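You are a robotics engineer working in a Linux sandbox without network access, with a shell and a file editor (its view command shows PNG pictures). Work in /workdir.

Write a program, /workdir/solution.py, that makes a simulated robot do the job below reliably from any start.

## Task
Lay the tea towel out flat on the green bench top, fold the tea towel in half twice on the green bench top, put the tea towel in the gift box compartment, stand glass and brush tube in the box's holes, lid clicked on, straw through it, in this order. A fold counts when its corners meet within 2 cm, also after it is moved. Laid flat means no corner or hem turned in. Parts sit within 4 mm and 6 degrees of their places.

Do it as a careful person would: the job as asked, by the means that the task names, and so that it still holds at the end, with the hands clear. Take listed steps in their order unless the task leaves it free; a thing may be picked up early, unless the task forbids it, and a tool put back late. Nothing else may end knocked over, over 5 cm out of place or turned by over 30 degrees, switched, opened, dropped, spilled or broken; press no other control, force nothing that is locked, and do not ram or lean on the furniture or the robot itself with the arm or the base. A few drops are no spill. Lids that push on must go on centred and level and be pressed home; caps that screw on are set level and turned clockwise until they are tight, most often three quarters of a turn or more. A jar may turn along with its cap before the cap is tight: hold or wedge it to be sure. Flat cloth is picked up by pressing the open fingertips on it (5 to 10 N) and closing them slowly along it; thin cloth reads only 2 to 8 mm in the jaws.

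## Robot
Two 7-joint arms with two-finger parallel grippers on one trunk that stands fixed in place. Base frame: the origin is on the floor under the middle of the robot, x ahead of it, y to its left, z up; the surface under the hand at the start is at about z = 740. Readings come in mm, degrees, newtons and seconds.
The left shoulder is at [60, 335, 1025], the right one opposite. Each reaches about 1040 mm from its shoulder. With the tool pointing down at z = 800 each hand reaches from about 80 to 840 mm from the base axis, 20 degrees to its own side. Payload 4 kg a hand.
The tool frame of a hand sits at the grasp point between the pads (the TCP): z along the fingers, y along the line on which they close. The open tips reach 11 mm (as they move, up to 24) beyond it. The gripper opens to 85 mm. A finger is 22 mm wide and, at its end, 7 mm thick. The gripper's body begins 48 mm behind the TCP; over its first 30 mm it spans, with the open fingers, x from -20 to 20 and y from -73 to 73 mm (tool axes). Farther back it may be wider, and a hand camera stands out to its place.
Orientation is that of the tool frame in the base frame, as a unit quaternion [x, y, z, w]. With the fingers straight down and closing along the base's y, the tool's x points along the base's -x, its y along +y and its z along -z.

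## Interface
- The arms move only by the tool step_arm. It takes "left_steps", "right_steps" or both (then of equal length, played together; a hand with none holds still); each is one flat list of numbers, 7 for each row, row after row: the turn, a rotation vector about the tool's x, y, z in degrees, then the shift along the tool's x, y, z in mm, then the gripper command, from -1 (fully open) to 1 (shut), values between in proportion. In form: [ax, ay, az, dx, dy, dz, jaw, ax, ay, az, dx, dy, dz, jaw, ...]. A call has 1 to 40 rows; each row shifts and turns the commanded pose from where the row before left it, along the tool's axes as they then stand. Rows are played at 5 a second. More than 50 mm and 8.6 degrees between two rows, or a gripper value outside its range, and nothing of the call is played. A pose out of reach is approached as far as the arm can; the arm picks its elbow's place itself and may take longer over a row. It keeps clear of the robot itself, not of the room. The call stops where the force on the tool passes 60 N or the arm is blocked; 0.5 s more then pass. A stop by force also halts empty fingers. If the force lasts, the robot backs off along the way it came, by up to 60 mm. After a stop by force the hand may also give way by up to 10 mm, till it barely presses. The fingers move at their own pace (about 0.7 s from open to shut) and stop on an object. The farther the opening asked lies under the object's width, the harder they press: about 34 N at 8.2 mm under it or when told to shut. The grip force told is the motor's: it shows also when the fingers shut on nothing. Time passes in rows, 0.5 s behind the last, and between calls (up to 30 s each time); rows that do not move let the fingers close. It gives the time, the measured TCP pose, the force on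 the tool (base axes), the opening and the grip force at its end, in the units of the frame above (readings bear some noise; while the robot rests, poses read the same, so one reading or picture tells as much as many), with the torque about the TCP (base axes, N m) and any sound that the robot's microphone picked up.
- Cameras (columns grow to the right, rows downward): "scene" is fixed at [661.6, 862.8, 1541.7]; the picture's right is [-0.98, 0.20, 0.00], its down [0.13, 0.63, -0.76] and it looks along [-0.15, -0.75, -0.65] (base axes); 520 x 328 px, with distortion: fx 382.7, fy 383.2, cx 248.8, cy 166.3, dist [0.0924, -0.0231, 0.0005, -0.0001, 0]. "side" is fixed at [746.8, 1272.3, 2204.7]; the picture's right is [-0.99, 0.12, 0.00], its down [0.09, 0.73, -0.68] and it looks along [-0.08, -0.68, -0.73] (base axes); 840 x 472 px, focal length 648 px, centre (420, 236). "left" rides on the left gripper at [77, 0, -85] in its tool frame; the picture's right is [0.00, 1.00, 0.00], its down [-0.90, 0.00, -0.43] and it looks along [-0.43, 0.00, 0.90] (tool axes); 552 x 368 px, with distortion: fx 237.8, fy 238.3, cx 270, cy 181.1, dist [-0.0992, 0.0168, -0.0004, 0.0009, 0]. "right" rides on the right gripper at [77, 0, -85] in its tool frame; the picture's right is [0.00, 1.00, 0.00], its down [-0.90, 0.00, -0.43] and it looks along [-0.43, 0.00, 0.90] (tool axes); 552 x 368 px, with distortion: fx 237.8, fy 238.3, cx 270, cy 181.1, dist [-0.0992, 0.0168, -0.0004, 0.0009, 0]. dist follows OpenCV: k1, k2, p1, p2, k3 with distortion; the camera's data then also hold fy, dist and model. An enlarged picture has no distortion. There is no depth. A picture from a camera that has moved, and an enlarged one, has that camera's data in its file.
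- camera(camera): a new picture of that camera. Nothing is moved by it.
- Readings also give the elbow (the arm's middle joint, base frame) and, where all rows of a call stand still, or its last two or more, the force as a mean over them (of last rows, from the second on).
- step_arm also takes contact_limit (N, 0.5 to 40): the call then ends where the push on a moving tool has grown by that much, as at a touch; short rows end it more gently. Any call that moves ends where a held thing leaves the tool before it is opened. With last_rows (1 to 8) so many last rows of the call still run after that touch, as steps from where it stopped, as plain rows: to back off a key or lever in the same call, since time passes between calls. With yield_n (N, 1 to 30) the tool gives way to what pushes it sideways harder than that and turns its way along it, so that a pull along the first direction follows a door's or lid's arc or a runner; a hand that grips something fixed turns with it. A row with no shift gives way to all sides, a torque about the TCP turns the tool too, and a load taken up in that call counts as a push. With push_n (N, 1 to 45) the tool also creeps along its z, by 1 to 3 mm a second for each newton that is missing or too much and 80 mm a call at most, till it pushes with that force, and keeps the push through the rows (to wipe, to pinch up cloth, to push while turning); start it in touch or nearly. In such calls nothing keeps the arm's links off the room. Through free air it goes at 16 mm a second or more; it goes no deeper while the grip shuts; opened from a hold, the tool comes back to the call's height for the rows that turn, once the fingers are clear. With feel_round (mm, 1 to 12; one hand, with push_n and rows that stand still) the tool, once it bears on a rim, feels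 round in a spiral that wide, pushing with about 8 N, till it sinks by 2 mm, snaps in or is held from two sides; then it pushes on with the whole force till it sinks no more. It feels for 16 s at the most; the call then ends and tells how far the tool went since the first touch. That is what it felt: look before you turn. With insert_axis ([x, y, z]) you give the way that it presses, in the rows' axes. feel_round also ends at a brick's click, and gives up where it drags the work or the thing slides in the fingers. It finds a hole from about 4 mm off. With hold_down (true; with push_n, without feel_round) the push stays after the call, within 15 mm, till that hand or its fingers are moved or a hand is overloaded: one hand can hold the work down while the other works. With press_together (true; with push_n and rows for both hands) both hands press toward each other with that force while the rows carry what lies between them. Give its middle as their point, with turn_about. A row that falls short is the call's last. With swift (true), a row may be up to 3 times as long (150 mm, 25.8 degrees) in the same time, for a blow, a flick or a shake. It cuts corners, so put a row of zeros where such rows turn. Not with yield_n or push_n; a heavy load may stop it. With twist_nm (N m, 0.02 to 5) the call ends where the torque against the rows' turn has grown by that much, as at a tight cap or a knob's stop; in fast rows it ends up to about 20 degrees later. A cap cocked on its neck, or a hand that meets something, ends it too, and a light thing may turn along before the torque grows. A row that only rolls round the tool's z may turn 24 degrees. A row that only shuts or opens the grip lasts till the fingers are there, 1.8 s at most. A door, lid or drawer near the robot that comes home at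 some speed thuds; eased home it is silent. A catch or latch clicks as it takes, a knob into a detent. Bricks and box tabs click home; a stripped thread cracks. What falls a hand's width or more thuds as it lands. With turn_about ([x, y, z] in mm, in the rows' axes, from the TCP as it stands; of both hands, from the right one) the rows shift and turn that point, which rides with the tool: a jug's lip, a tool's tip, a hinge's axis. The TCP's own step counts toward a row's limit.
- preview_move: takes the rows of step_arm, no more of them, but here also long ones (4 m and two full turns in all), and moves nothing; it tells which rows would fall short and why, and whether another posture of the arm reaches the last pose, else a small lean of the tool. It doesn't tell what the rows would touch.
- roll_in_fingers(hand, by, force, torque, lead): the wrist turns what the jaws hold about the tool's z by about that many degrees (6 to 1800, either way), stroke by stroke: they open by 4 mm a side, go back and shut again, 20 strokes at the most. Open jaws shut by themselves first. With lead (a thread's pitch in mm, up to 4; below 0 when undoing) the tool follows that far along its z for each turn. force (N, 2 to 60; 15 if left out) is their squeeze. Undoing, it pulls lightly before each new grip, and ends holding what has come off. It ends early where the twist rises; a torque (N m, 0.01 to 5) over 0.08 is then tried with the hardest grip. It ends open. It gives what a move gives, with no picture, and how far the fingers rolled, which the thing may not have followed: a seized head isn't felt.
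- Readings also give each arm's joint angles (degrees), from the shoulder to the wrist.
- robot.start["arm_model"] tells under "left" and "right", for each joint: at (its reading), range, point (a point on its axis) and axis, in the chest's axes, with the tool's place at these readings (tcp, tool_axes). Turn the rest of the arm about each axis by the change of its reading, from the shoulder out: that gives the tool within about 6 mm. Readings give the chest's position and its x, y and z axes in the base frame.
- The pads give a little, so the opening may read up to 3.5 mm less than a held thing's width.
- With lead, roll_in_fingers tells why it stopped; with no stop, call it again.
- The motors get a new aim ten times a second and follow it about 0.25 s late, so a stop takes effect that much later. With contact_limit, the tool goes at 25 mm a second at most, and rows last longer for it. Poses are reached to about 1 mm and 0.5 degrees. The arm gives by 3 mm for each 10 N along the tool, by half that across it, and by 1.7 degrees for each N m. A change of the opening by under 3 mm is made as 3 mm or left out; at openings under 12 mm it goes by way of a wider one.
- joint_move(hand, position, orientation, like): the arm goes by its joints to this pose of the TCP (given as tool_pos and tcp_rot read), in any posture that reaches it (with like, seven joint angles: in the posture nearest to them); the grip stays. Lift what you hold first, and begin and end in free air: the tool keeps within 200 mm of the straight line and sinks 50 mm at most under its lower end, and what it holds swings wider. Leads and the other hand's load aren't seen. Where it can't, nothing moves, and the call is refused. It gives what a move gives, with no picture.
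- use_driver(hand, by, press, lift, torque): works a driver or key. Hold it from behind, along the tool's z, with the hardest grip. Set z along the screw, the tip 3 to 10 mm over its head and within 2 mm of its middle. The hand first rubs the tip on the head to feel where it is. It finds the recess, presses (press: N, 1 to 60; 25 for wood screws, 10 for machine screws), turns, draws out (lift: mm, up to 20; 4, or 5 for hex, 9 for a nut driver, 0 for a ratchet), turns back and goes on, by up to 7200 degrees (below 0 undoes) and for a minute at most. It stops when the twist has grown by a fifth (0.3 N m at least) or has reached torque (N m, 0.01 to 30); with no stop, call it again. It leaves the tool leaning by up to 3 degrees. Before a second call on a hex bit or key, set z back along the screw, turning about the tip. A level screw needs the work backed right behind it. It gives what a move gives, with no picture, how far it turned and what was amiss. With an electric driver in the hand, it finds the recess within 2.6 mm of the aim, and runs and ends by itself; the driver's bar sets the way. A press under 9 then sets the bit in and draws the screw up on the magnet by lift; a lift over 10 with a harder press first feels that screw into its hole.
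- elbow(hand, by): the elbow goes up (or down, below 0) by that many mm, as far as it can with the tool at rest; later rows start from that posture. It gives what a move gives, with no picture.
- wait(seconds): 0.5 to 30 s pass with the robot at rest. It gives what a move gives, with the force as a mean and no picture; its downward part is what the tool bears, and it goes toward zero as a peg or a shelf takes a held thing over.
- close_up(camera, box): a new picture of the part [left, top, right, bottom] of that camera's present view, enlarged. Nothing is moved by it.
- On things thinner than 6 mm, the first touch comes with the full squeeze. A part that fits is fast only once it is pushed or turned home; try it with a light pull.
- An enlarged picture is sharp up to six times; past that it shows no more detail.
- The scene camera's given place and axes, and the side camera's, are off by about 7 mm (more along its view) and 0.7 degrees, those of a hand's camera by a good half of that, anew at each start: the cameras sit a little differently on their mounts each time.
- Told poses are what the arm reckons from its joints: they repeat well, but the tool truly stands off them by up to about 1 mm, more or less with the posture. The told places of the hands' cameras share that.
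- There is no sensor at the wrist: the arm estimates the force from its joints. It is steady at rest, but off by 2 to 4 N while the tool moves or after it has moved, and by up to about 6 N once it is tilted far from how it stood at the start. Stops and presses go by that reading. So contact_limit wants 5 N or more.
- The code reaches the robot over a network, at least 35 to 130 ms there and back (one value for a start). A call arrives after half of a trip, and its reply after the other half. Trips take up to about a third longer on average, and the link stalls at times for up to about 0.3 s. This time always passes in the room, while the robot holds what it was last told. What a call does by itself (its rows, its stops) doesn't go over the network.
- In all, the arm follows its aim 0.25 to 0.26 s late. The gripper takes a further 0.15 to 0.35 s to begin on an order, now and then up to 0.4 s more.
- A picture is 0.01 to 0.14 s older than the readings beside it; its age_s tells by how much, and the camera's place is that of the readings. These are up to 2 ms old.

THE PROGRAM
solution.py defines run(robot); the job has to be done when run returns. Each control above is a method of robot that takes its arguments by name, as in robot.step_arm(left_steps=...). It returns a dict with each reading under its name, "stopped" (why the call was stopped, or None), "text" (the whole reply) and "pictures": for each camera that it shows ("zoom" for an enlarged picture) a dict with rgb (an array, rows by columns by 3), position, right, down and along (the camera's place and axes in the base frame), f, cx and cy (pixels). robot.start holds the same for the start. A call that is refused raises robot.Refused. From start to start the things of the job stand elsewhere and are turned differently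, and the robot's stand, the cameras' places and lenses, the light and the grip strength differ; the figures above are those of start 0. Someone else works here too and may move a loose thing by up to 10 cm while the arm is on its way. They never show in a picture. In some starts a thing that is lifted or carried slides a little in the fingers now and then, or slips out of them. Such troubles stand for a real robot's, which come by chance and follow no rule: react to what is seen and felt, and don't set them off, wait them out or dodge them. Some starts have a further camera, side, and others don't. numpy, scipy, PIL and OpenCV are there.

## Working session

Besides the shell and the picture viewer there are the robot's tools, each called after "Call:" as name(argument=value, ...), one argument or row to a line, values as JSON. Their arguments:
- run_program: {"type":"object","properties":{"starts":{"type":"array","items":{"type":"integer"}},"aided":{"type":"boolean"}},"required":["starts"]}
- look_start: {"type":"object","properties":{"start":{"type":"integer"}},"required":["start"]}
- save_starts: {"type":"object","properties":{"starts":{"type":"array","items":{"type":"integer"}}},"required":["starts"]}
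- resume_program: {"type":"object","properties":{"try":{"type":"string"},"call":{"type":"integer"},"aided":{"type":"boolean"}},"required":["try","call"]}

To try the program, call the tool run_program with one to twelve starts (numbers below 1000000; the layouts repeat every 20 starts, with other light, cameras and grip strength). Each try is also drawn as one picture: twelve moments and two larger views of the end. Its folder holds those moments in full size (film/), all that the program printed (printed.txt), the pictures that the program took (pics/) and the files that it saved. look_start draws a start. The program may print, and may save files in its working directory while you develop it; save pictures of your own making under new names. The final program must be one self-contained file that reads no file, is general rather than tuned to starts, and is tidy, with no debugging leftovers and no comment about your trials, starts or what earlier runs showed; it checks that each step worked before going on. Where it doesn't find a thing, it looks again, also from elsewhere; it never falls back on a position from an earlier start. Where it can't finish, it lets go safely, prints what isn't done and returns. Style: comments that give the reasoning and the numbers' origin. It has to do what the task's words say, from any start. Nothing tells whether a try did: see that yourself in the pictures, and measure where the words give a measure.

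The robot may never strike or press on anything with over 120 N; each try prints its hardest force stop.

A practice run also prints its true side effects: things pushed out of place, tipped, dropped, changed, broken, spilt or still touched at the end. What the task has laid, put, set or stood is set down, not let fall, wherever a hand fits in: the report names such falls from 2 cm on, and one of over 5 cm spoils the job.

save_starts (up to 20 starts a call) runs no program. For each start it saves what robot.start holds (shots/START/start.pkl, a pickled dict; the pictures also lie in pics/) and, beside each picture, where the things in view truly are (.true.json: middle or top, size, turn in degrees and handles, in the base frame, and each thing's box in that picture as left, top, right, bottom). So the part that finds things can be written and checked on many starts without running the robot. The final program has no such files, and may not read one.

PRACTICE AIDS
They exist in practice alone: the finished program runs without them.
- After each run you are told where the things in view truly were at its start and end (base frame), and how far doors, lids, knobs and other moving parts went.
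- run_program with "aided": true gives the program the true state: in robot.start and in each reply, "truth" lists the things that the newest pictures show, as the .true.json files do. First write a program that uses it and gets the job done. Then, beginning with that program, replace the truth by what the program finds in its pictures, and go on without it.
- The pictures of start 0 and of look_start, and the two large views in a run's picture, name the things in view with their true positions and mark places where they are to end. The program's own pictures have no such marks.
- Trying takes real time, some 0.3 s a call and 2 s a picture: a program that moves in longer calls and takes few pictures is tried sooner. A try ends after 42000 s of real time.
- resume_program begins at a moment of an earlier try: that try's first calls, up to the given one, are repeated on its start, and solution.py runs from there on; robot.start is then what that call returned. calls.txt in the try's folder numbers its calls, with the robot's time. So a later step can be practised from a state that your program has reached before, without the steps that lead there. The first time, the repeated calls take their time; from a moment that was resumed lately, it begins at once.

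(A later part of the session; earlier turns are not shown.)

```bash
cd /workdir; cat f/a_head.py f/b_picture.py f/c_arms.py f/d_eyes.py
```

```text
"""Pack a gift box: flatten and twice fold a tea towel, then stand glass, brush tube, lid and straw."""
import re
from collections import namedtuple

import cv2
import numpy as np
from scipy.optimize import least_squares
from scipy.spatial.transform import Rotation

BENCH = 740.0
SHOULDER = {'left': np.array([60., 335., 1025.]), 'right': np.array([60., -335., 1025.])}
HANDS = ('left', 'right')
KEEP = np.nan  # in an aim: leave this value as it is


class Failed(Exception):
    """A step did not work."""


# ---------------------------------------------------------------- plane geometry

def unit(v):
    v = np.asarray(v, float)
    return v / (np.linalg.norm(v) + 1e-9)


def length(v):
    return float(np.linalg.norm(v))


def toward(angle):
    """Unit vector(s) of a heading in degrees."""
    return np.stack([np.cos(np.radians(angle)), np.sin(np.radians(angle))], -1)


def heading(v):
    return float(np.degrees(np.arctan2(v[1], v[0])))


def left_of(v):
    return np.array([-v[1], v[0]])


def turned(v, angle):
    c, s = toward(angle)
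    return np.array([c * v[0] - s * v[1], s * v[0] + c * v[1]])


def nearest(angle, to, period=360):
    """The angle, changed by whole periods so that it comes nearest to another."""
    return to + (angle - to + period / 2) % period - period / 2


import time, pickle, traceback  #DBG
T0 = time.time(); CFG = {}; NSHOT = [0]  #DBG
def log(*a):  #DBG
    open('log.txt', 'a').write(' '.join(str(np.round(x, 1).tolist()) if isinstance(x, (np.ndarray, float)) else str(x) for x in a) + '\n')  #DBG
# ---------------------------------------------------------------- pictures

class Picture:
    """One camera picture with its geometry. mount is the camera's shift (mm) and turn (degrees)
    against its told place, in its own axes."""

    def __init__(self, data, mount=np.zeros(6), gain=np.ones(3)):
        self.data = data
        self.rgb = data['rgb'].astype(np.float32) * np.float32(gain) if 'rgb' in data else None
        told = np.array([data['right'], data['down'], data['along']], float)
        self.position = np.array(data['position'], float) + mount[:3] @ told
        self.axes = Rotation.from_rotvec(mount[3:], degrees=True).as_matrix() @ told
        self.focal = np.array([data['f'], data.get('fy', data['f'])])
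        self.centre = np.array([data['cx'], data['cy']])
        self.dist = np.array(data.get('dist', np.zeros(5)), float)

    def _bend(self, q):
        k1, k2, p1, p2, _ = self.dist
        x, y = q[..., 0], q[..., 1]
        r2 = x * x + y * y
        g = 1 + k1 * r2 + k2 * r2 * r2
        return np.stack([x * g + 2 * p1 * x * y + p2 * (r2 + 2 * x * x),
                         y * g + p1 * (r2 + 2 * y * y) + 2 * p2 * x * y], -1)

    def pixel(self, xy, z):
        """Where points at height z show; points behind or far beside the view land off the picture."""
        xy = np.asarray(xy, float)
        d = (np.concatenate([xy, np.broadcast_to(z, xy.shape[:-1])[..., None]], -1) - self.position) @ self.axes.T
        q = np.clip(d[..., :2] / np.maximum(d[..., 2:], 1e-3), -3, 3)
        return self.centre + self.focal * self._bend(q)

    def place(self, pixel, z):
        """The points at height z that show at these pixels."""
        seen = (np.asarray(pixel, float) - self.centre) / self.focal
        q = seen
        for _ in range(8):
            q = q + seen - self._bend(q)
        ray = q @ self.axes[:2] + self.axes[2]
        return self.position[:2] + ray[..., :2] * ((z - self.position[2]) / ray[..., 2:])

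    def colour(self, xy, z):
        """Colours on a 2D array of points at height z; NaN outside the picture."""
        uv = (self.pixel(xy, z) - 0.5).astype(np.float32)
        return cv2.remap(self.rgb, uv[..., 0], uv[..., 1], cv2.INTER_LINEAR, borderValue=(np.nan,) * 3)

    def circle(self, near, z, radius, search, line=0.0):
        """Finds a level circle within search mm of near: an edge, or a dark line that many mm wide.
        Gives its centre, the share of its round that was seen, its radius and the points seen."""
        step = max(0.25, (self.position[2] - z) / self.focal[0] / 2)
        smooth = max(2 * step, 0.6)

        def strength(centres, radii, angles):
            rays = toward(angles)[:, None, :]
            at = lambda more: self.colour((centres[:, None, None, :] + rays * (radii + more)[:, None])
                                          .reshape(len(centres), -1, 2), z)
            if line:
                inside = (at(-line / 3) + at(0) + at(line / 3)) / 3
                s = (np.minimum(at(-line - smooth / 2), at(line + smooth / 2)) - inside).mean(-1)
            else:
                s = np.linalg.norm(at(smooth) - at(-smooth), axis=-1)
            return np.nan_to_num(s).clip(0).reshape(len(centres), len(angles), len(radii))

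        # The votes saturate, so that a whole faint circle beats a part of a strong one.
        span = np.arange(-search, search + 0.01, smooth)
        grid = np.stack(np.meshgrid(span, span), -1).reshape(-1, 2)[:32000] + near
        votes = np.tanh(strength(grid, np.array([radius]), np.arange(0, 360, 10.)) / 25).mean((1, 2))
        centre, size = grid[np.argmax(votes)], radius
        angles = np.arange(0, 360, 5.)
        for band in (2.5 * smooth, 2 * smooth):
            radii = size + np.linspace(-band, band, 21)
            s = strength(centre[None], radii, angles)[0]
            top = s.argmax(1)
            good = (s.max(1) > 10) & (top > 0) & (top < 20)
            if good.sum() < 15:
                return centre, 0.0, size, None
            weight = (s - 0.7 * s.max(1, keepdims=True)).clip(0) * (abs(np.arange(21) - top[:, None]) < 6) + 1e-9
            points = (centre + toward(angles) * (weight @ radii / weight.sum(1))[:, None])[good]
            miss = lambda p: np.linalg.norm(points - p[:2], axis=1) - p[2]
            fit = least_squares(lambda p: np.r_[miss(p), 0.5 * (p[2] - radius)], [*centre, size],
                                loss='cauchy', f_scale=0.3 * smooth).x
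            centre, size = fit[:2], fit[2]
        on = abs(miss(fit)) < 0.8 * smooth
        return centre, on.sum() / len(angles), size, points[on]


# ---------------------------------------------------------------- arms
# An aim is [x, y, z, yaw, lean x, lean y, opening]: the TCP, the hand's turn about the vertical
# (its camera then lies toward yaw + 180), the way and angle by which the fingers point off the
# vertical, and the opening. Yaws do not wrap: the left wrist turns through about 60..330 degrees,
# the right one through -330..-60.

CAMERA = np.array([77., 0., -85.])  # in the tool frame
CAMERA_TILT = 25.5  # a hand leaned by this much toward its camera's side looks straight down
WRIST_BACK = 309.5  # from the TCP to the wrist's centre, by the arm model
WRIST_REACH = 710.0  # shoulder to wrist: 735 with the elbow straight, less a reserve


def orientation(yaw, lean_x=0., lean_y=0.):
    return (Rotation.from_rotvec([lean_y, -lean_x, 0], degrees=True)
            * Rotation.from_euler('z', yaw, degrees=True) * Rotation.from_quat([0, 1, 0, 0]))


def finger_axis(lean):
    angle = np.radians(np.linalg.norm(lean, axis=-1, keepdims=True))
    return np.concatenate([np.radians(lean) * np.sinc(angle / np.pi), -np.cos(angle)], -1)


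def tip_length(opening):
    """How far the fingertips reach beyond the TCP: 24 shut and 11 open, as they swing on 57 mm links."""
    return 24 - 57.15 + np.sqrt(57.15 ** 2 - (opening / 2 - 5.5) ** 2)


def lean_to_reach(hand, point, lean=(0., 0.), way=None, reach=WRIST_REACH):
    """The lean, increased along way (away from the shoulder if None) until the point is in reach."""
    way = unit(np.asarray(point[:2]) - SHOULDER[hand][:2] if way is None else way)
    leans = np.asarray(lean) + np.arange(0, 60, 0.5)[:, None] * way
    needs = np.linalg.norm(point - WRIST_BACK * finger_axis(leans) - SHOULDER[hand], axis=1)
    return leans[int(np.argmin(np.maximum(needs, reach)))]


def view_aim(xy, z, yaw, tilt=CAMERA_TILT, opening=85.):
    """The aim that puts the hand's camera at xy, z."""
    lean = -tilt * toward(yaw)
    return np.array([*(np.array([*xy, z]) - orientation(yaw, *lean).apply(CAMERA)), yaw, *lean, opening])


class Arms:
    """Plays paths of aims as rows of step_arm."""

    def __init__(self, robot):
        self.robot, self.state, self.heard = robot, robot.start, ''
        self.aim = {}
        for hand in HANDS:
            # The last joint's angle, counted from the forearm's heading, tells on which turn the yaw is.
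            roll = (180 - self.state[hand + '_joint angles'][6]) * (1 if hand == 'left' else -1)
            yaw = heading(self.position(hand) - self.state[hand + '_elbow']) + roll
            self.aim[hand] = np.array([0, 0, 0, yaw, 0, 0, self.opening(hand)], float)
            self._aim_as_measured(hand)

    def position(self, hand):
        return np.array(self.state[hand + '_tool_pos'], float)

    def rotation(self, hand):
        return Rotation.from_quat(self.state[hand + '_tcp_rot'])

    def opening(self, hand):
        return self.state[hand + '_gripper_width']

    def force(self, hand):
        return np.array(self.state[hand + '_wrist_force'], float)

    def tip(self, hand):
        return self.position(hand) + self.rotation(hand).apply([0, 0, tip_length(self.aim[hand][6])])

    def shifted(self, hand, dx=0., dy=0., dz=0., opening=KEEP):
        return np.array([*(self.aim[hand][:3] + [dx, dy, dz]), *self.aim[hand][3:6], opening])

    def _aim_as_measured(self, hand):
        down = self.rotation(hand).apply([0, 0, 1])
        lean = unit(down[:2]) * np.degrees(np.arccos(min(1, -down[2])))
        yaw = 180 - (orientation(180, *lean).inv() * self.rotation(hand)).as_rotvec(degrees=True)[2]
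        self.aim[hand] = np.array([*self.position(hand), nearest(yaw, self.aim[hand][3]), *lean, self.aim[hand][6]])

    def _rows(self, paths, speed):
        """Cuts the paths into rows of at most speed mm and 8 degrees; the hands reach their aims together."""
        rows = {hand: [self.aim[hand]] for hand in paths}
        for k in range(max(map(len, paths.values()))):
            steps = {hand: np.nan_to_num(path[min(k, len(path) - 1)] - rows[hand][-1]) for hand, path in paths.items()}
            pace = speed[k] if np.ndim(speed) else speed
            count = int(np.ceil(max(max(1, length(s[:3]) / pace, length(s[3:6]) / 8) for s in steps.values()) - 1e-6))
            for hand, step in steps.items():
                start = rows[hand][-1]
                rows[hand] += [start + step * (i + 1) / count for i in range(count)]
        return {hand: aims[1:] for hand, aims in rows.items()}

    def _play(self, rows, **options):
        for hand, aims in rows.items():
            steps = []
            for aim in aims:
                into_tool = orientation(*self.aim[hand][3:6]).inv()
                steps += [*(into_tool * orientation(*aim[3:6])).as_rotvec(degrees=True),
                          *into_tool.apply(aim[:3] - self.aim[hand][:3]), np.clip(1 - aim[6] / 42.5, -1, 1)]
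                self.aim[hand] = aim.copy()
            options[hand + '_steps'] = [float(s) for s in steps]
        self.state = self.robot.step_arm(**options)
        self.heard += str(self.state.get('heard', ''))
        if self.state['stopped'] and 'as much as was asked' not in self.state['stopped']: log('  STOP', self.state['stopped'][:150])  #DBG
        extra = [l for l in self.state['text'].split('\n') if l and not l.startswith(('left_', 'right_', 'time_s', 'chest', 'truth', 'left joints', 'right joints', 'stopped in', 'stops so far'))]  #DBG
        if extra: log('  TEXT', ' | '.join(extra)[:300])  #DBG
        return self.state['stopped']

    def _short(self, hands):
        return any(length(self.position(hand) - self.aim[hand][:3]) > 14 for hand in hands)

    def unwind(self, hand):
        """Near the trunk the shoulder or the wrist may swing over into its mirror posture, in which joints
        soon meet their ends. This brings an empty hand high over the bench and the arm back from there."""
        joints, side = self.state[hand + '_joint angles'], 1 if hand == 'left' else -1
        if joints[1] < 0 or max(abs(joints[2]), abs(joints[4])) > 125:
            log('  UNWIND', hand, joints)  #DBG
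            self.move(may_stop=True, **{hand: [self.shifted(hand, dz=max(0, 1000 - self.aim[hand][2])),
                                               [480, 335 * side, 1100, 180 * side, 0, 0, KEEP]]})
            try:
                self.state = self.robot.joint_move(hand=hand, position=[480, 335 * side, 1100], like=[0, 25, 0, 80, 0, 75, 0],
                                                   orientation=orientation(180).as_quat().tolist())
            except self.robot.Refused:
                return
            self.aim[hand][3] = 180 * side
            self._aim_as_measured(hand)
            log('  UNWOUND', self.state[hand + '_joint angles'])  #DBG

    def move(self, speed=45, rest=0, keep=False, may_stop=False, left=None, right=None, **options):
        """Moves through the aims of one hand or both and rests for so many rows. With keep, the next move
        goes on from the commanded pose, which keeps up a press; else from the measured one, which
        takes up the arm's error. Gives the reason of a stop; without may_stop, a stop is a failure."""
        paths = {hand: np.atleast_2d(np.array(path, float))
                 for hand, path in zip(HANDS, (left, right)) if path is not None}
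        rows = {hand: aims + aims[-1:] * rest for hand, aims in self._rows(paths, speed).items()}
        stop = None
        while not stop and any(rows.values()):
            part = {hand: aims[:40] for hand, aims in rows.items()}
            stop, done = self._play(part, **options), 40
            if stop:
                row = re.search(r'row (\d+)', stop)
                done = int(row.group(1)) if row else 1
                for hand, aims in part.items():
                    self.aim[hand][[3, 6]] = aims[min(max(done, 1), len(aims)) - 1][[3, 6]]
                    self._aim_as_measured(hand)
            elif not options and self._short(part):  # it may only be late, as when its elbow swings
                log('  SHORT', [(h, self.position(h), self.aim[h].round(), self.state[h + '_joint angles']) for h in part])  #DBG
                stop = self._play({hand: aims[-1:] * 5 for hand, aims in part.items()})
                stop = stop or ('the arm does not reach its aim' if self._short(part) else None)
            rows = {hand: aims[done:] for hand, aims in rows.items()}
            if stop and 'left the tool' in stop:
                # Also told when cloth merely shifts in the jaws: go on, the callers check their grips.
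                stop = None
                if any(rows.values()):
                    rows = self._rows({hand: np.array(aims) for hand, aims in rows.items()}, 49)
        if stop or not (keep or 'contact_limit' in options):
            for hand in paths:
                self._aim_as_measured(hand)
        if stop and not may_stop:
            raise Failed(stop)
        return stop


# ---------------------------------------------------------------- finding things
# Pictures are balanced so that the bench has this colour; the classes are then told by the ratios
# red/green and blue/green: bench 0.75 and 0.91, insert 1.2 and 0.74, lid 1.42 and 0.68, tray 0.68 and 1.55.

BENCH_COLOUR = np.array([78., 104., 95.])


def ratios(rgb):
    green = np.maximum(rgb[..., 1], 1)
    return rgb[..., 0] / green, rgb[..., 2] / green, green


def is_green(rgb):
    r, b, g = ratios(rgb)
    return (r < 0.86) & (b < 1.15) & (g > 25)


def is_white(rgb):
    r, b, g = ratios(rgb)
    return (abs(r - 1) < 0.12) & (abs(b - 1) < 0.13) & (g > 95)


def is_brown(rgb):
    r, b, g = ratios(rgb)
    return (r > 1.08) & (r < 1.33) & (b < 0.85) & (g > 55)


def is_orange(rgb):
    r, b, g = ratios(rgb)
    return (r > 1.28) & (b < 0.82) & (g > 35)


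def is_blue(rgb):
    r, b, g = ratios(rgb)
    return (b > 1.25) & (r < 0.85) & (g > 25)


def is_dark(rgb):
    return np.nan_to_num(rgb.max(-1), nan=255) < 55


def is_dark_line(rgb):
    grey = np.nan_to_num(rgb.mean(-1), nan=80)
    return np.tanh(cv2.morphologyEx(grey, cv2.MORPH_BLACKHAT, np.ones((9, 9))) / 25)


def square(centre, half, step):
    """A 2D array of points round centre; rows run along -x and columns along -y, as seen from above."""
    span = np.arange(half, -half - 0.01, -step)
    return np.stack(np.meshgrid(span, span, indexing='ij'), -1) + centre


def blobs(mask, grid):
    """The points of each connected patch, the largest first."""
    count, labels, stats, _ = cv2.connectedComponentsWithStats(mask.astype(np.uint8))
    return [grid[labels == i] for i in 1 + np.argsort(-stats[1:, cv2.CC_STAT_AREA])[:8]]


def rectangle(points):
    """Centre, long axis, length and width of the smallest rectangle round the points."""
    centre, (a, b), angle = cv2.minAreaRect(points.astype(np.float32))
    return np.array(centre), toward(angle if a >= b else angle + 90), max(a, b), min(a, b)


# A round feature: its height and radius (as triangulated from the hand cameras), the width of its
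# line if it shows as one, its colour class, and the radii between which that class holds and fails.
Round = namedtuple('Round', 'name z radius line colour holds fails')
BIG_HOLE = Round("the glass's hole", 770, 29.5, 0, is_brown, (31, 34), (0, 18))
SMALL_HOLE = Round("the tube's hole", 770, 11.5, 0, is_brown, (13, 20), (0, 10))
GLASS = Round('the glass', 857, 25.45, 1.8, is_dark_line, (24.6, 26), (20, 23))
TUBE = Round('the brush tube', 857, 10.5, 0, is_white, (0, 9), (13, 18))
LID = Round('the lid', 762, 27.5, 0, is_orange, (8, 25), (30, 35))
STRAW = Round('the straw', 900, 3.15, 0, is_dark, (0, 2.4), (3.4, 6))

Sight = namedtuple('Sight', 'xy z pixels')


def find_round(picture, thing, near, search, z=None, share=0.5):
    """Looks for a round feature within search mm of near, first by its colours and then by its edge.
    Gives its centre at the expected height, and the height that its apparent size tells; or None."""
    z = thing.z if z is None else z
    step = float(np.clip(thing.radius / 8, 0.4, 0.6 if thing.line else 1.5))
    outer = max(thing.holds[1], thing.fails[1])
    grid = square(near, search + outer, step)
    radii = np.linalg.norm(square(0, step * np.ceil(outer / step), step), axis=-1)
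    holds, fails = [(radii >= low) & (radii <= high) for low, high in (thing.holds, thing.fails)]
    match = cv2.filter2D(thing.colour(picture.colour(grid, z)).astype(np.float32), -1,
                         holds / holds.sum() - fails / fails.sum(), borderType=cv2.BORDER_CONSTANT)
    match[np.linalg.norm(grid - near, axis=-1) > search] = 0
    for _ in range(3):
        guess = grid.reshape(-1, 2)[match.argmax()]
        if match.max() < 0.15:
            break
        centre, seen, radius, points = picture.circle(guess, z, thing.radius, min(5, thing.radius * 0.6), thing.line)
        if CFG.get('verbose'): log('    round', thing.name, 'match', round(float(match.max()), 2), guess, centre, 'seen', round(seen, 2), 'r', round(radius, 2))  #DBG
        if seen >= share and abs(radius - thing.radius) < 0.6 + 0.03 * thing.radius:
            above = picture.position[2]
            return Sight(centre, above - (above - z) * thing.radius / radius, picture.pixel(points, z))
        match[np.linalg.norm(grid - guess, axis=-1) < 6] = 0
    return None


class Eyes:
    """The hand cameras, with their mounts and colour balance as learnt."""

    def __init__(self, arms):
        self.arms = arms
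        self.mount = {hand: np.zeros(6) for hand in HANDS}
        self.gain = {hand: np.ones(3) for hand in HANDS}
        self.truth = {}  #DBG

    def _picture(self, hand, reply):
        data = next(iter(reply['pictures'].values()))
        rgb = data['rgb'][::3, ::3].astype(float)
        bench = rgb[is_green(rgb * self.gain[hand]) & (rgb[..., 1] > 45)]
        if len(bench) > rgb[..., 0].size / 10:
            self.gain[hand] = BENCH_COLOUR / np.median(bench, axis=0)
        NSHOT[0] += 1; self.truth.update({t['name']: t for t in reply.get('truth', [])}); self.fresh = {t['name']: t for t in reply.get('truth', [])}  #DBG
        tag = CFG.pop('tag', ''); cv2.imwrite(f's{NSHOT[0]:02d}_{tag}.png', data['rgb'][..., ::-1])  #DBG
        pickle.dump(dict(data={k: v for k, v in data.items() if k != 'rgb'}, mount=self.mount[hand], gain=self.gain[hand], truth=self.fresh, hand=hand, aim=self.arms.aim, t=self.arms.state['time_s']), open(f's{NSHOT[0]:02d}_{tag}.pkl', 'wb'))  #DBG
        return Picture(data, self.mount[hand], self.gain[hand])

    def wide(self, hand='left'):
        return self._picture(hand, self.arms.robot.camera(camera=hand))

    def ahead(self, hand='left'):
        """An enlarged picture of the part of the view that lies clear of the fingers."""
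        return self._picture(hand, self.arms.robot.close_up(camera=hand, box=[85, 0, 465, 226]))

    def close(self, xy, z, half, hand='left'):
        """An enlarged picture that shows about half mm all round a point."""
        rotation = self.arms.rotation(hand)
        c, s = toward(CAMERA_TILT)
        axes = rotation.apply([[0, 1, 0], [-c, 0, -s], [-s, 0, c]])
        x, y, depth = axes @ (np.array([*xy, z]) - self.arms.position(hand) - rotation.apply(CAMERA))
        scale = 238 / max(depth, 30)  # the focal length in pixels, near enough to frame the picture
        size = int(np.clip(half * scale, 46, 183))
        u, v = int(np.clip(276 + x * scale, size, 551 - size)), int(np.clip(184 + y * scale, size, 367 - size))
        return self._picture(hand, self.arms.robot.close_up(camera=hand, box=[u - size, v - size, u + size, v + size]))

    def calibrate(self, hand, tray):
        """A camera sits up to 8 mm off its told place. Three views of the parts in the tray, from
        different sides and heights, agree only with the true mount."""
        things, sights = (LID, TUBE, GLASS), []
        for yaw, height in ((90, 1090), (170, 1120), (250, 1075)):
            self.arms.move(**{hand: view_aim(tray + [20, 0], height, yaw if hand == 'left' else -yaw, tilt=14)})
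            CFG['tag'] = 'calib'  #DBG
            picture = self.close(tray, 810, 175, hand)
            bare = {key: value for key, value in picture.data.items() if key != 'rgb'}
            sights += [(k, bare, sight) for k, thing in enumerate(things)
                       if (sight := find_round(picture, thing, tray, 160))]

        def misses(p):
            return [np.linalg.norm(Picture(bare, p[:6]).place(sight.pixels, things[k].z) - p[6 + 2 * k:8 + 2 * k], axis=1)
                    - things[k].radius for k, bare, sight in sights]

        first = {k: sight.xy for k, _, sight in sights}
        while len(sights) >= 6:
            # The priors are the stated spreads (4 mm, 0.4 degrees) against 0.5 mm for an edge point.
            fit = least_squares(lambda p: np.concatenate([p[:3] / 4, p[3:6] / 0.4, *misses(p)]),
                                np.r_[np.zeros(6), np.ravel([first.get(k, tray) for k in range(3)])], loss='soft_l1', f_scale=0.6)
            errors = [np.sqrt(np.mean(miss ** 2)) for miss in misses(fit.x)]
            log('calib', hand, fit.x[:6].round(2).tolist(), len(sights), 'worst', round(max(errors), 2), [(fit.x[6 + 2 * k:8 + 2 * k] - self.truth[n]['centre'][:2]).round(1).tolist() for k, n in enumerate(('dark gift lid', 'green brush tube', 'gift glass')) if n in self.truth])  #DBG
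            if max(errors) < 0.8:
                self.mount[hand] = fit.x[:6]
                return True
            del sights[np.argmax(errors)]  # such as one that the picture's border cut
        return False
```

```bash
cd /workdir; cat f/e_scene.py f/f_towel.py f/g_cloth.py
```

```text
# ---------------------------------------------------------------- box and tray

# big and small are the holes; axis points from the insert into the compartment.
Box = namedtuple('Box', 'big small axis insert compartment corners')
Tray = namedtuple('Tray', 'centre axis corners')
BOX_RIM = BENCH + 40
PARKED = [400, -430, 1080, -150, 0, 0, 85]  # the right hand, out of the left one's way and view
LOOKOUTS = ((520, 80), (480, -100), (600, 200))


def corners_of(centre, axis, long, wide):
    return np.array([centre + a * long / 2 * axis + b * wide / 2 * left_of(axis) for a in (-1, 1) for b in (-1, 1)])


def box_in(eyes, picture):
    """The box, told by its brown insert (280 x 70) and the two holes in it, 80 mm apart; or None."""
    grid = square(np.array([560., 50.]), 480, 2)
    for points in blobs(is_brown(picture.colour(grid, BIG_HOLE.z)), grid):
        middle, along, long, wide = rectangle(points)
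        if not (200 < long < 320 and 45 < wide < 110):
            continue
        CFG['tag'] = 'insert'  #DBG
        closer = eyes.close(middle, BIG_HOLE.z, 165)
        big = find_round(closer, BIG_HOLE, middle, 130)
        small = big and find_round(closer, SMALL_HOLE, big.xy + 80 * np.sign((middle - big.xy) @ along) * along, 20)
        if small:
            along = unit(small.xy - big.xy)
            insert = small.xy + 15.5 * along
            sides = [picture.colour(square(insert + 100 * sign * left_of(along), 30, 3), BENCH + 10) for sign in (1, -1)]
            axis = left_of(along) * (1 if is_white(sides[0]).mean() > is_white(sides[1]).mean() else -1)
            # The box is 300 x 290; its middle lies 109 mm and the compartment's 145 mm from the holes' line.
            return Box(big.xy, small.xy, axis, insert, insert + 145 * axis, corners_of(insert + 109 * axis, axis, 300, 290))
    return None


def tray_in(picture):
    """The blue tray (280 x 95), its axis pointing away from the lid's end, else to the right; or None."""
    grid = square(np.array([500., 0.]), 400, 2)
    blue = cv2.morphologyEx(is_blue(picture.colour(grid, BENCH + 10)).astype(np.uint8), cv2.MORPH_CLOSE, np.ones((9, 9)))
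    for points in blobs(blue, grid):
        centre, axis, long, wide = rectangle(points)
        if 240 < long < 330 and 75 < wide < 130:
            lid = [is_orange(picture.colour(square(centre + s * 100 * axis, 20, 2), LID.z)).mean() for s in (1, -1)]
            axis = axis * (np.sign(lid[1] - lid[0]) if max(lid) > 0.3 else -np.sign(axis[1]))
            return Tray(centre, axis, corners_of(centre, axis, 280, 95))
    return None


def survey(arms, eyes):
    """Finds box and tray from high above, from further places if need be."""
    box = tray = None
    for place in LOOKOUTS:
        arms.move(left=view_aim(place, 1280, 165), right=PARKED)
        CFG['tag'] = 'survey'  #DBG
        picture = eyes.wide()
        box, tray = box or box_in(eyes, picture), tray or tray_in(picture)
        if box and tray:
            log('survey box', box.compartment, heading(box.axis), 'tray', tray.centre, heading(tray.axis), 'true', [(eyes.truth[n].get('top') or eyes.truth[n]['centre'])[:2] + [eyes.truth[n]['yaw']] for n in ('gift box compartment', 'narrow parts tray') if n in eyes.truth])  #DBG
            return box, tray
    raise Failed('the %s was not found' % ('tray' if box else 'gift box'))


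# ---------------------------------------------------------------- seeing the towel
# The towel is white with red stripes, a double one along each long hem and a single one along each
# short hem. Its size is as measured when it lies flat.

LONG, SHORT = 435., 290.
CLOTH_TOP = BENCH + 3


def is_cloth(rgb):
    return (ratios(rgb)[0] > 0.87) & (rgb[..., 0] > 85)


def is_red(rgb):
    r, b, _ = ratios(rgb)
    return (r > 1.4) & (b > 0.8)


def bench_edge(picture):
    """The x of the bench's near edge to the left of the robot, where dark floor turns into green; or None."""
    grid = square(np.array([270., 660.]), 130, 0.5)[::-1]
    colours = picture.colour(grid, BENCH)
    green = is_green(colours) & (colours[..., 1] > 0.75 * BENCH_COLOUR[1])
    floor = ~green & (colours[..., 0] < 90)
    steps = cv2.blur(green.astype(np.float32), (1, 21), anchor=(0, 0)) * cv2.blur(floor.astype(np.float32), (1, 21), anchor=(0, 20))
    found = grid[steps.argmax(0), 0, 0][steps.max(0) > 0.7]
    return float(np.median(found)) if len(found) > 60 else None


class Towel:
    """The towel as one picture shows it: the bright patch with the most red in it, laid on a grid."""
    STEP = 1.5

    def __init__(self, picture, centre, nearest_x, box=None, z=CLOTH_TOP):
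        self.grid = square(np.asarray(centre, float), 390, self.STEP)
        colours = picture.colour(self.grid, z)
        bright = (is_cloth(colours) & (self.grid[..., 0] > nearest_x)).astype(np.uint8)
        if box:  # as white as the towel: blot out its foot and its rim
            both = np.vstack([box.corners, picture.place(picture.pixel(box.corners, BOX_RIM), z)])
            hull = cv2.convexHull(np.int32(self._index(both)[:, ::-1]))
            cv2.polylines(cv2.fillConvexPoly(bright, hull, 0), [hull], True, 0, 12)
        bright = cv2.morphologyEx(bright, cv2.MORPH_CLOSE, np.ones((3, 3)))
        count, labels = cv2.connectedComponents(bright)
        reds = np.bincount(labels[is_red(colours)], minlength=count + 1)[1:]
        self.seen = reds.max() * self.STEP ** 2 > 300
        if not self.seen:
            return
        border = max(cv2.findContours((labels == 1 + reds.argmax()).astype(np.uint8), cv2.RETR_EXTERNAL,
                                      cv2.CHAIN_APPROX_NONE)[0], key=len)
        self.cloth = cv2.fillPoly(np.zeros_like(bright), [border], 1) > 0
        self.white = self.cloth & (colours[..., 1] > 0.72 * np.nanmedian(colours[self.cloth][:, 1])) & (ratios(colours)[0] < 1.15)
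        self.outline = self.grid[border[:, 0, 1], border[:, 0, 0]]
        self.whole = not np.isnan(colours[cv2.dilate(self.cloth.astype(np.uint8), np.ones((7, 7))) > 0]).any()
        self.area = self.cloth.sum() * self.STEP ** 2
        self.centre, self.axis, self.long, self.wide = rectangle(self.outline)

    def _index(self, points):
        return np.round((self.grid[0, 0] - points) / self.STEP).astype(int)

    def _cloth_round(self, point, radius):
        points = self.grid[self.cloth]
        return points[np.linalg.norm(points - point, axis=1) < radius]

    def farthest(self, way):
        return self.outline[np.argmax(self.outline @ way)]

    def tongue(self, allowed):
        """The allowed point of the outline that is most likely a free corner: a sharp one, and best
        one at which the stripes cross. Gives it and the way it points."""
        disc = np.linalg.norm(square(0, 60, self.STEP), axis=-1) < 60
        share = cv2.filter2D(self.cloth.astype(np.float32), -1, disc / disc.sum(), borderType=cv2.BORDER_CONSTANT)
        blunt, tips = share[tuple(self._index(self.outline).T)] + ~allowed(self.outline), []
        for _ in range(6):
            tip = self.outline[blunt.argmin()]
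            tips.append((blunt.min() - 0.1 * (330 < self.corner_patch(tip) < 650), *tip))
            blunt[np.linalg.norm(self.outline - tip, axis=1) < 40] = 2
        self.tips = tips  #DBG
        tip = np.array(min(tips)[1:])
        return tip, self.pointing(tip)

    def pointing(self, tip):
        return unit(tip - self._cloth_round(tip, 60).mean(0))

    def corners(self, along):
        """For a rectangular outline whose length lies about along: the corners at its rear end, right and
        left, then those at its front end, left and right."""
        axis = self.axis * np.sign(self.axis @ along)
        return np.array([self.farthest(a * axis + b * left_of(axis)) for a, b in ((-1, -1), (-1, 1), (1, 1), (1, -1))])

    def corner_patch(self, corner):
        """The area of the white patch that the stripes cut off at a corner. It shrinks if the corner is
        turned in, and it is lost if the stripes do not cross there."""
        _, labels, stats, middles = cv2.connectedComponentsWithStats(self.white.astype(np.uint8), connectivity=4)
        areas = stats[:, cv2.CC_STAT_AREA] * self.STEP ** 2
        near = np.linalg.norm(middles[:, ::-1] - self._index(corner), axis=1) * self.STEP < 22
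        return float(max(areas[near & (areas < 900)], default=0))


# ---------------------------------------------------------------- handling cloth

X, Y = np.array([1., 0.]), np.array([0., 1.])


def tip_aim(hand, xy, height, yaw, opening=0., lean=(0., 0.), way=None, reach=WRIST_REACH):
    """The aim that puts the fingertips' lowest edge at xy, height over the bench. The hand leans further
    along way if the reach asks for it."""
    lean = lean_to_reach(hand, np.array([*xy, BENCH + 24 + height]), lean, way, reach)
    tip = np.array([*xy, BENCH + height + 9 * np.sin(np.radians(length(lean)))])
    return np.array([*(tip - tip_length(opening) * finger_axis(lean)), yaw, *lean, opening])


def level_way(hand, xy, yaw):
    """The way in which a hand can lean for reach while both its fingertips stay level."""
    return toward(yaw) * np.sign(toward(yaw) @ (xy - SHOULDER[hand][:2]))


def with_jaw(aim, opening):
    """The gripper lags a row behind the arm, so it is often told the next row's opening."""
    return np.r_[aim[:6], opening]


def between(keys, parts):
    keys = np.array(keys, float)
    return [a + (b - a) * (i + 1) / parts for a, b in zip(keys, keys[1:]) for i in range(parts)]


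def hover(arms, aims):
    """Brings hands to these aims from above; if they come from afar, then over the height of the straw."""
    def raised(hand, aim, z):
        point = np.r_[aim[:2], max(aim[2], z)]
        return np.r_[point, aim[3], lean_to_reach(hand, point, aim[4:6], reach=725), aim[6]]

    paths = {}
    for hand, aim in aims.items():
        now = arms.aim[hand]
        clear = 950 if length(aim[:2] - now[:2]) > 200 and min(aim[1], now[1]) < 280 else 810
        paths[hand] = [raised(hand, now, clear), raised(hand, aim, clear), aim]
    arms.move(keep=True, **paths)


def holds(arms, hand):
    """Two layers read 2 to 3 mm in the jaws and four about 5; empty jaws read under 0.7."""
    return arms.aim[hand][6] == 0 and 0.9 < arms.opening(hand) < 25


# The middle between the fingertips goes from start to end while they shut from the opening; level
# is the height of what the cloth lies on.
Pinch = namedtuple('Pinch', 'start end yaw opening level', defaults=[0])
PRESS = 2.4  # mm under the bench's top, which gives 5 to 10 N


def tip_pinch(tip, way, usual_yaw, more):
    """Takes a corner that points along way from both its sides."""
    at = tip - (24 + 5 * more) * way
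    return Pinch(at, at, nearest(heading(way), usual_yaw, 180), 58 + 8 * more)


def hem_pinch(corner, along, inward, usual_yaw, more):
    """Takes a hem beside its corner. The outer finger starts on the bench and pushes the hem up against
    the inner one, which stays where it is."""
    opening = 52 + 8 * more
    start = corner + 24 * along + (opening / 2 - 6) * inward
    return Pinch(start, start + (opening / 2 - 4) * inward, nearest(heading(along), usual_yaw, 180), opening)


def pinch_aim(hand, spot, opening, height):
    travel, tilt = spot.end - spot.start, np.zeros(2)
    if length(travel):  # the outer finger has to be the lower one; the tilt also adds some reach
        tilt = lean_to_reach(hand, np.array([*spot.end, BENCH + 24]), 2 * unit(travel), travel, 724)
        outward = unit(travel) @ unit(spot.end - SHOULDER[hand][:2]) > 0.7
        tilt = unit(tilt) * min(length(tilt), 7 if outward else 2)
    at = spot.start + travel * min(1, (spot.opening - opening) / (spot.opening - 4))
    height += spot.level + 0.6 * np.radians(length(tilt)) * max(0, opening / 2 - 9)
    return tip_aim(hand, at, height, spot.yaw, opening, tilt, level_way(hand, spot.start, spot.yaw), 724)


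def pinch(arms, spots):
    """Presses the open fingertips on the cloth, shuts them along it and lifts a little. Gives the hands that missed."""
    at = lambda height: {hand: pinch_aim(hand, spot, spot.opening, height) for hand, spot in spots.items()}
    hover(arms, at(55))
    arms.move(speed=30, keep=True, **at(9))
    arms.move(speed=6, keep=True, **at(-PRESS))
    f0 = {h: arms.force(h)[2] for h in spots}  #DBG
    count, paths = int(np.ceil((max(spot.opening for spot in spots.values()) - 14) / 11.5)), {}
    for hand, spot in spots.items():
        openings = [*np.linspace(spot.opening, 14, count + 1), 0, 0]
        path = [with_jaw(pinch_aim(hand, spot, a, -PRESS), b) for a, b in zip(openings, openings[1:])]
        # Rows that stand still would wait for the fingers, so each one shifts a little.
        if length(spot.end - spot.start):
            path[0][:2] += 2 * unit(spot.end - spot.start)
        else:
            for i in range(count + 1):
                path[i][:2] += (2 if i == 0 else (-1) ** i) * toward(spot.yaw)
        paths[hand] = path + [pinch_aim(hand, spot, 0, height) for height in (2 - PRESS, 3, 13, 25)]
    arms.move(**paths)
    for h in spots: log('  PINCH', h, 'OK' if holds(arms, h) else 'MISS', spots[h].start, 'yaw', round(spots[h].yaw), 'W', spots[h].opening, 'lean', arms.aim[h][4:6], 'F', f0[h], 'w', arms.opening(h))  #DBG
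    return [hand for hand in spots if not holds(arms, hand)]


def take(arms, spots_for):
    """Pinches at spots_for(0); a hand that misses tries again, with a wider and deeper pinch."""
    todo = list(spots_for(0))
    for more in range(3):
        todo = pinch(arms, {hand: spots_for(more)[hand] for hand in todo})
        if not todo:
            return
    raise Failed('the towel could not be pinched')


def set_down(arms, hand):
    """Lowers the cloth that a hand holds to the bench, opens and rises."""
    xy, aim = arms.tip(hand)[:2], arms.aim[hand]
    slant = abs(arms.rotation(hand).apply([0, 1, 0])[2]) * 17
    at = lambda height, opening: tip_aim(hand, xy, height, aim[3], opening, aim[4:6])
    arms.move(**{hand: [at(15, 0), at(10, 0), with_jaw(at(10, 0), 34), at(11 + slant, 34), at(21 + slant, 34), at(85, 34)]})


class Line:
    """Both hands as they hold one line of the towel. A pose is x and y of the line's middle, the fingertips'
    height, the heading from the right hand to the left one, their distance, and the angle by which
    the fingers point away from the robot."""

    def __init__(self, arms):
        right, left = arms.tip('right'), arms.tip('left')
        middle, across = (right + left) / 2, (left - right)[:2]
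        self.arms, self.span = arms, length(across)
        self.pose = np.array([*middle[:2], middle[2] - BENCH, heading(across), self.span, 0])
        self.yaw = {hand: arms.aim[hand][3] - heading(across) for hand in HANDS}

    def _aim(self, hand, pose, opening=0.):
        xy = pose[:2] + (1 if hand == 'left' else -1) * pose[4] / 2 * toward(pose[3])
        lean = -pose[5] * left_of(toward(pose[3]))
        if hand == 'right':  # close to the trunk its wrist has to keep off the left shoulder
            lean = lean + unit(xy - SHOULDER[hand][:2]) * np.clip((300 - xy[0]) / 4, 0, 25) * np.clip(pose[2] / 120, 0, 1)
        return tip_aim(hand, xy, pose[2], pose[3] + self.yaw[hand], opening, lean, reach=705)

    def go(self, poses, speed, rest=0):
        paths = {hand: [] for hand in HANDS}
        for pose in poses:
            step = np.nan_to_num(pose - self.pose)
            way = length(step[:3]) + abs(np.radians(step[3])) * self.pose[4] / 2 + abs(step[4]) / 2
            count = int(np.ceil(max(1, way / speed, abs(step[3]) / 7, abs(step[5]) / 7)))
            for hand in HANDS:
                paths[hand] += [self._aim(hand, self.pose + step * (i + 1) / count) for i in range(count)]
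            self.pose = self.pose + step
        self.arms.move(speed=49, rest=rest, **paths)
        if not all(holds(self.arms, hand) for hand in HANDS):
            raise Failed('the towel slipped out of the fingers')

    def let_go(self, rows):
        """Each row gives the shift along x, the rise, the opening that the fingers have by then and the one
        they are told."""
        self.arms.move(**{hand: [with_jaw(self._aim(hand, self.pose + [ahead, 0, rise, 0, 0, 0], opening), told)
                                 for ahead, rise, opening, told in rows] for hand in HANDS})


def slide(arms, paths, height):
    """Presses the open fingertips on the cloth and slides it along the bench. A path is a start and an end,
    each x, y and yaw. All layers under the fingertips move as one."""
    at = lambda hand, p, z: tip_aim(hand, p[:2], z, p[2], 85, way=level_way(hand, np.array(p[:2]), p[2]), reach=705)
    hover(arms, {hand: at(hand, path[0], 60) for hand, path in paths.items()})
    arms.move(speed=30, keep=True, **{hand: at(hand, path[0], 16) for hand, path in paths.items()})
    arms.move(speed=6, keep=True, **{hand: at(hand, path[0], height) for hand, path in paths.items()})
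    f0 = [arms.force(h)[2] for h in paths]  #DBG
    steps = [np.subtract(end, start) for start, end in paths.values()]
    count = int(np.ceil(max(max(1, length(step[:2]) / 14, abs(step[2]) / 5) for step in steps)))
    arms.move(keep=True, rest=1, **{hand: [at(hand, p, height) for p in between(path, count)] for hand, path in paths.items()})
    log('  slide', [np.round(p).tolist() for p in paths.values()], 'F', f0, [arms.force(h).tolist() for h in paths])  #DBG
    arms.move(speed=[8, 40], **{hand: [at(hand, path[1], 14), at(hand, path[1], 70)] for hand, path in paths.items()})


def pad_aim(point, yaw, lean, opening):
    """For a leaned hand with one finger under the other: the aim that puts the lower pad's tip at a point."""
    across = orientation(yaw, *lean).apply([0, 1, 0])
    tcp = point - tip_length(opening) * finger_axis(lean) + opening / 2 * across * np.sign(across[2])
    return np.array([*tcp, yaw, *lean, opening])


def clamp(arms, at, under):
    """Takes cloth that stands out over the bench's edge by its faces, which unlike a pinch leaves its layers
    as they lie. The lower finger comes in under the cloth by so much, rises to at, and the upper one shuts on it."""
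    aim = lambda back, rise, opening=80., tilt=57: pad_aim(np.array([at[0] - back, at[1], BENCH + rise]), 270, tilt * X, opening)
    hover(arms, {'left': aim(60, 70, tilt=30)})
    arms.move(left=[aim(65, -5), aim(60, -under)], keep=True)
    arms.move(left=aim(0, -under), speed=14, keep=True)
    arms.move(left=[aim(0, -2, opening) for opening in np.linspace(80, 0, 8)] + [aim(0, rise, 0) for rise in (0, 2, 4)],
              speed=11, keep=True)
    log('  CLAMP', arms.opening('left'), arms.force('left'), [int(q) for q in arms.state['left_joint angles']])  #DBG
    if not holds(arms, 'left'):
        raise Failed("the towel could not be taken at the bench's edge")


def lead(arms, aims, speed, rest=0, **other):
    """Moves the cloth that the left hand holds."""
    arms.move(left=aims, speed=speed, rest=rest, keep=True, **other)
    if not holds(arms, 'left'):
        raise Failed('the towel slipped out of the fingers')


def unclamp(arms):
    """Opens a little and draws the lower finger out from under the cloth."""
    aim, tip = arms.aim['left'].copy(), arms.tip('left')
    at = lambda back, rise, opening=24: pad_aim(tip + [*(-back * unit(aim[4:6])), rise], aim[3], aim[4:6], opening)
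    arms.move(left=[with_jaw(at(0, 2, 0), 24), at(1, 2), at(3, 2), at(10, 3), at(26, 12)], speed=10, keep=True)
    xy, height = arms.tip('left')[:2], arms.tip('left')[2] - BENCH
    arms.move(left=[tip_aim('left', xy, height + up, aim[3], 24, share * aim[4:6]) for up, share in ((40, 0.8), (130, 0))], speed=35)
```

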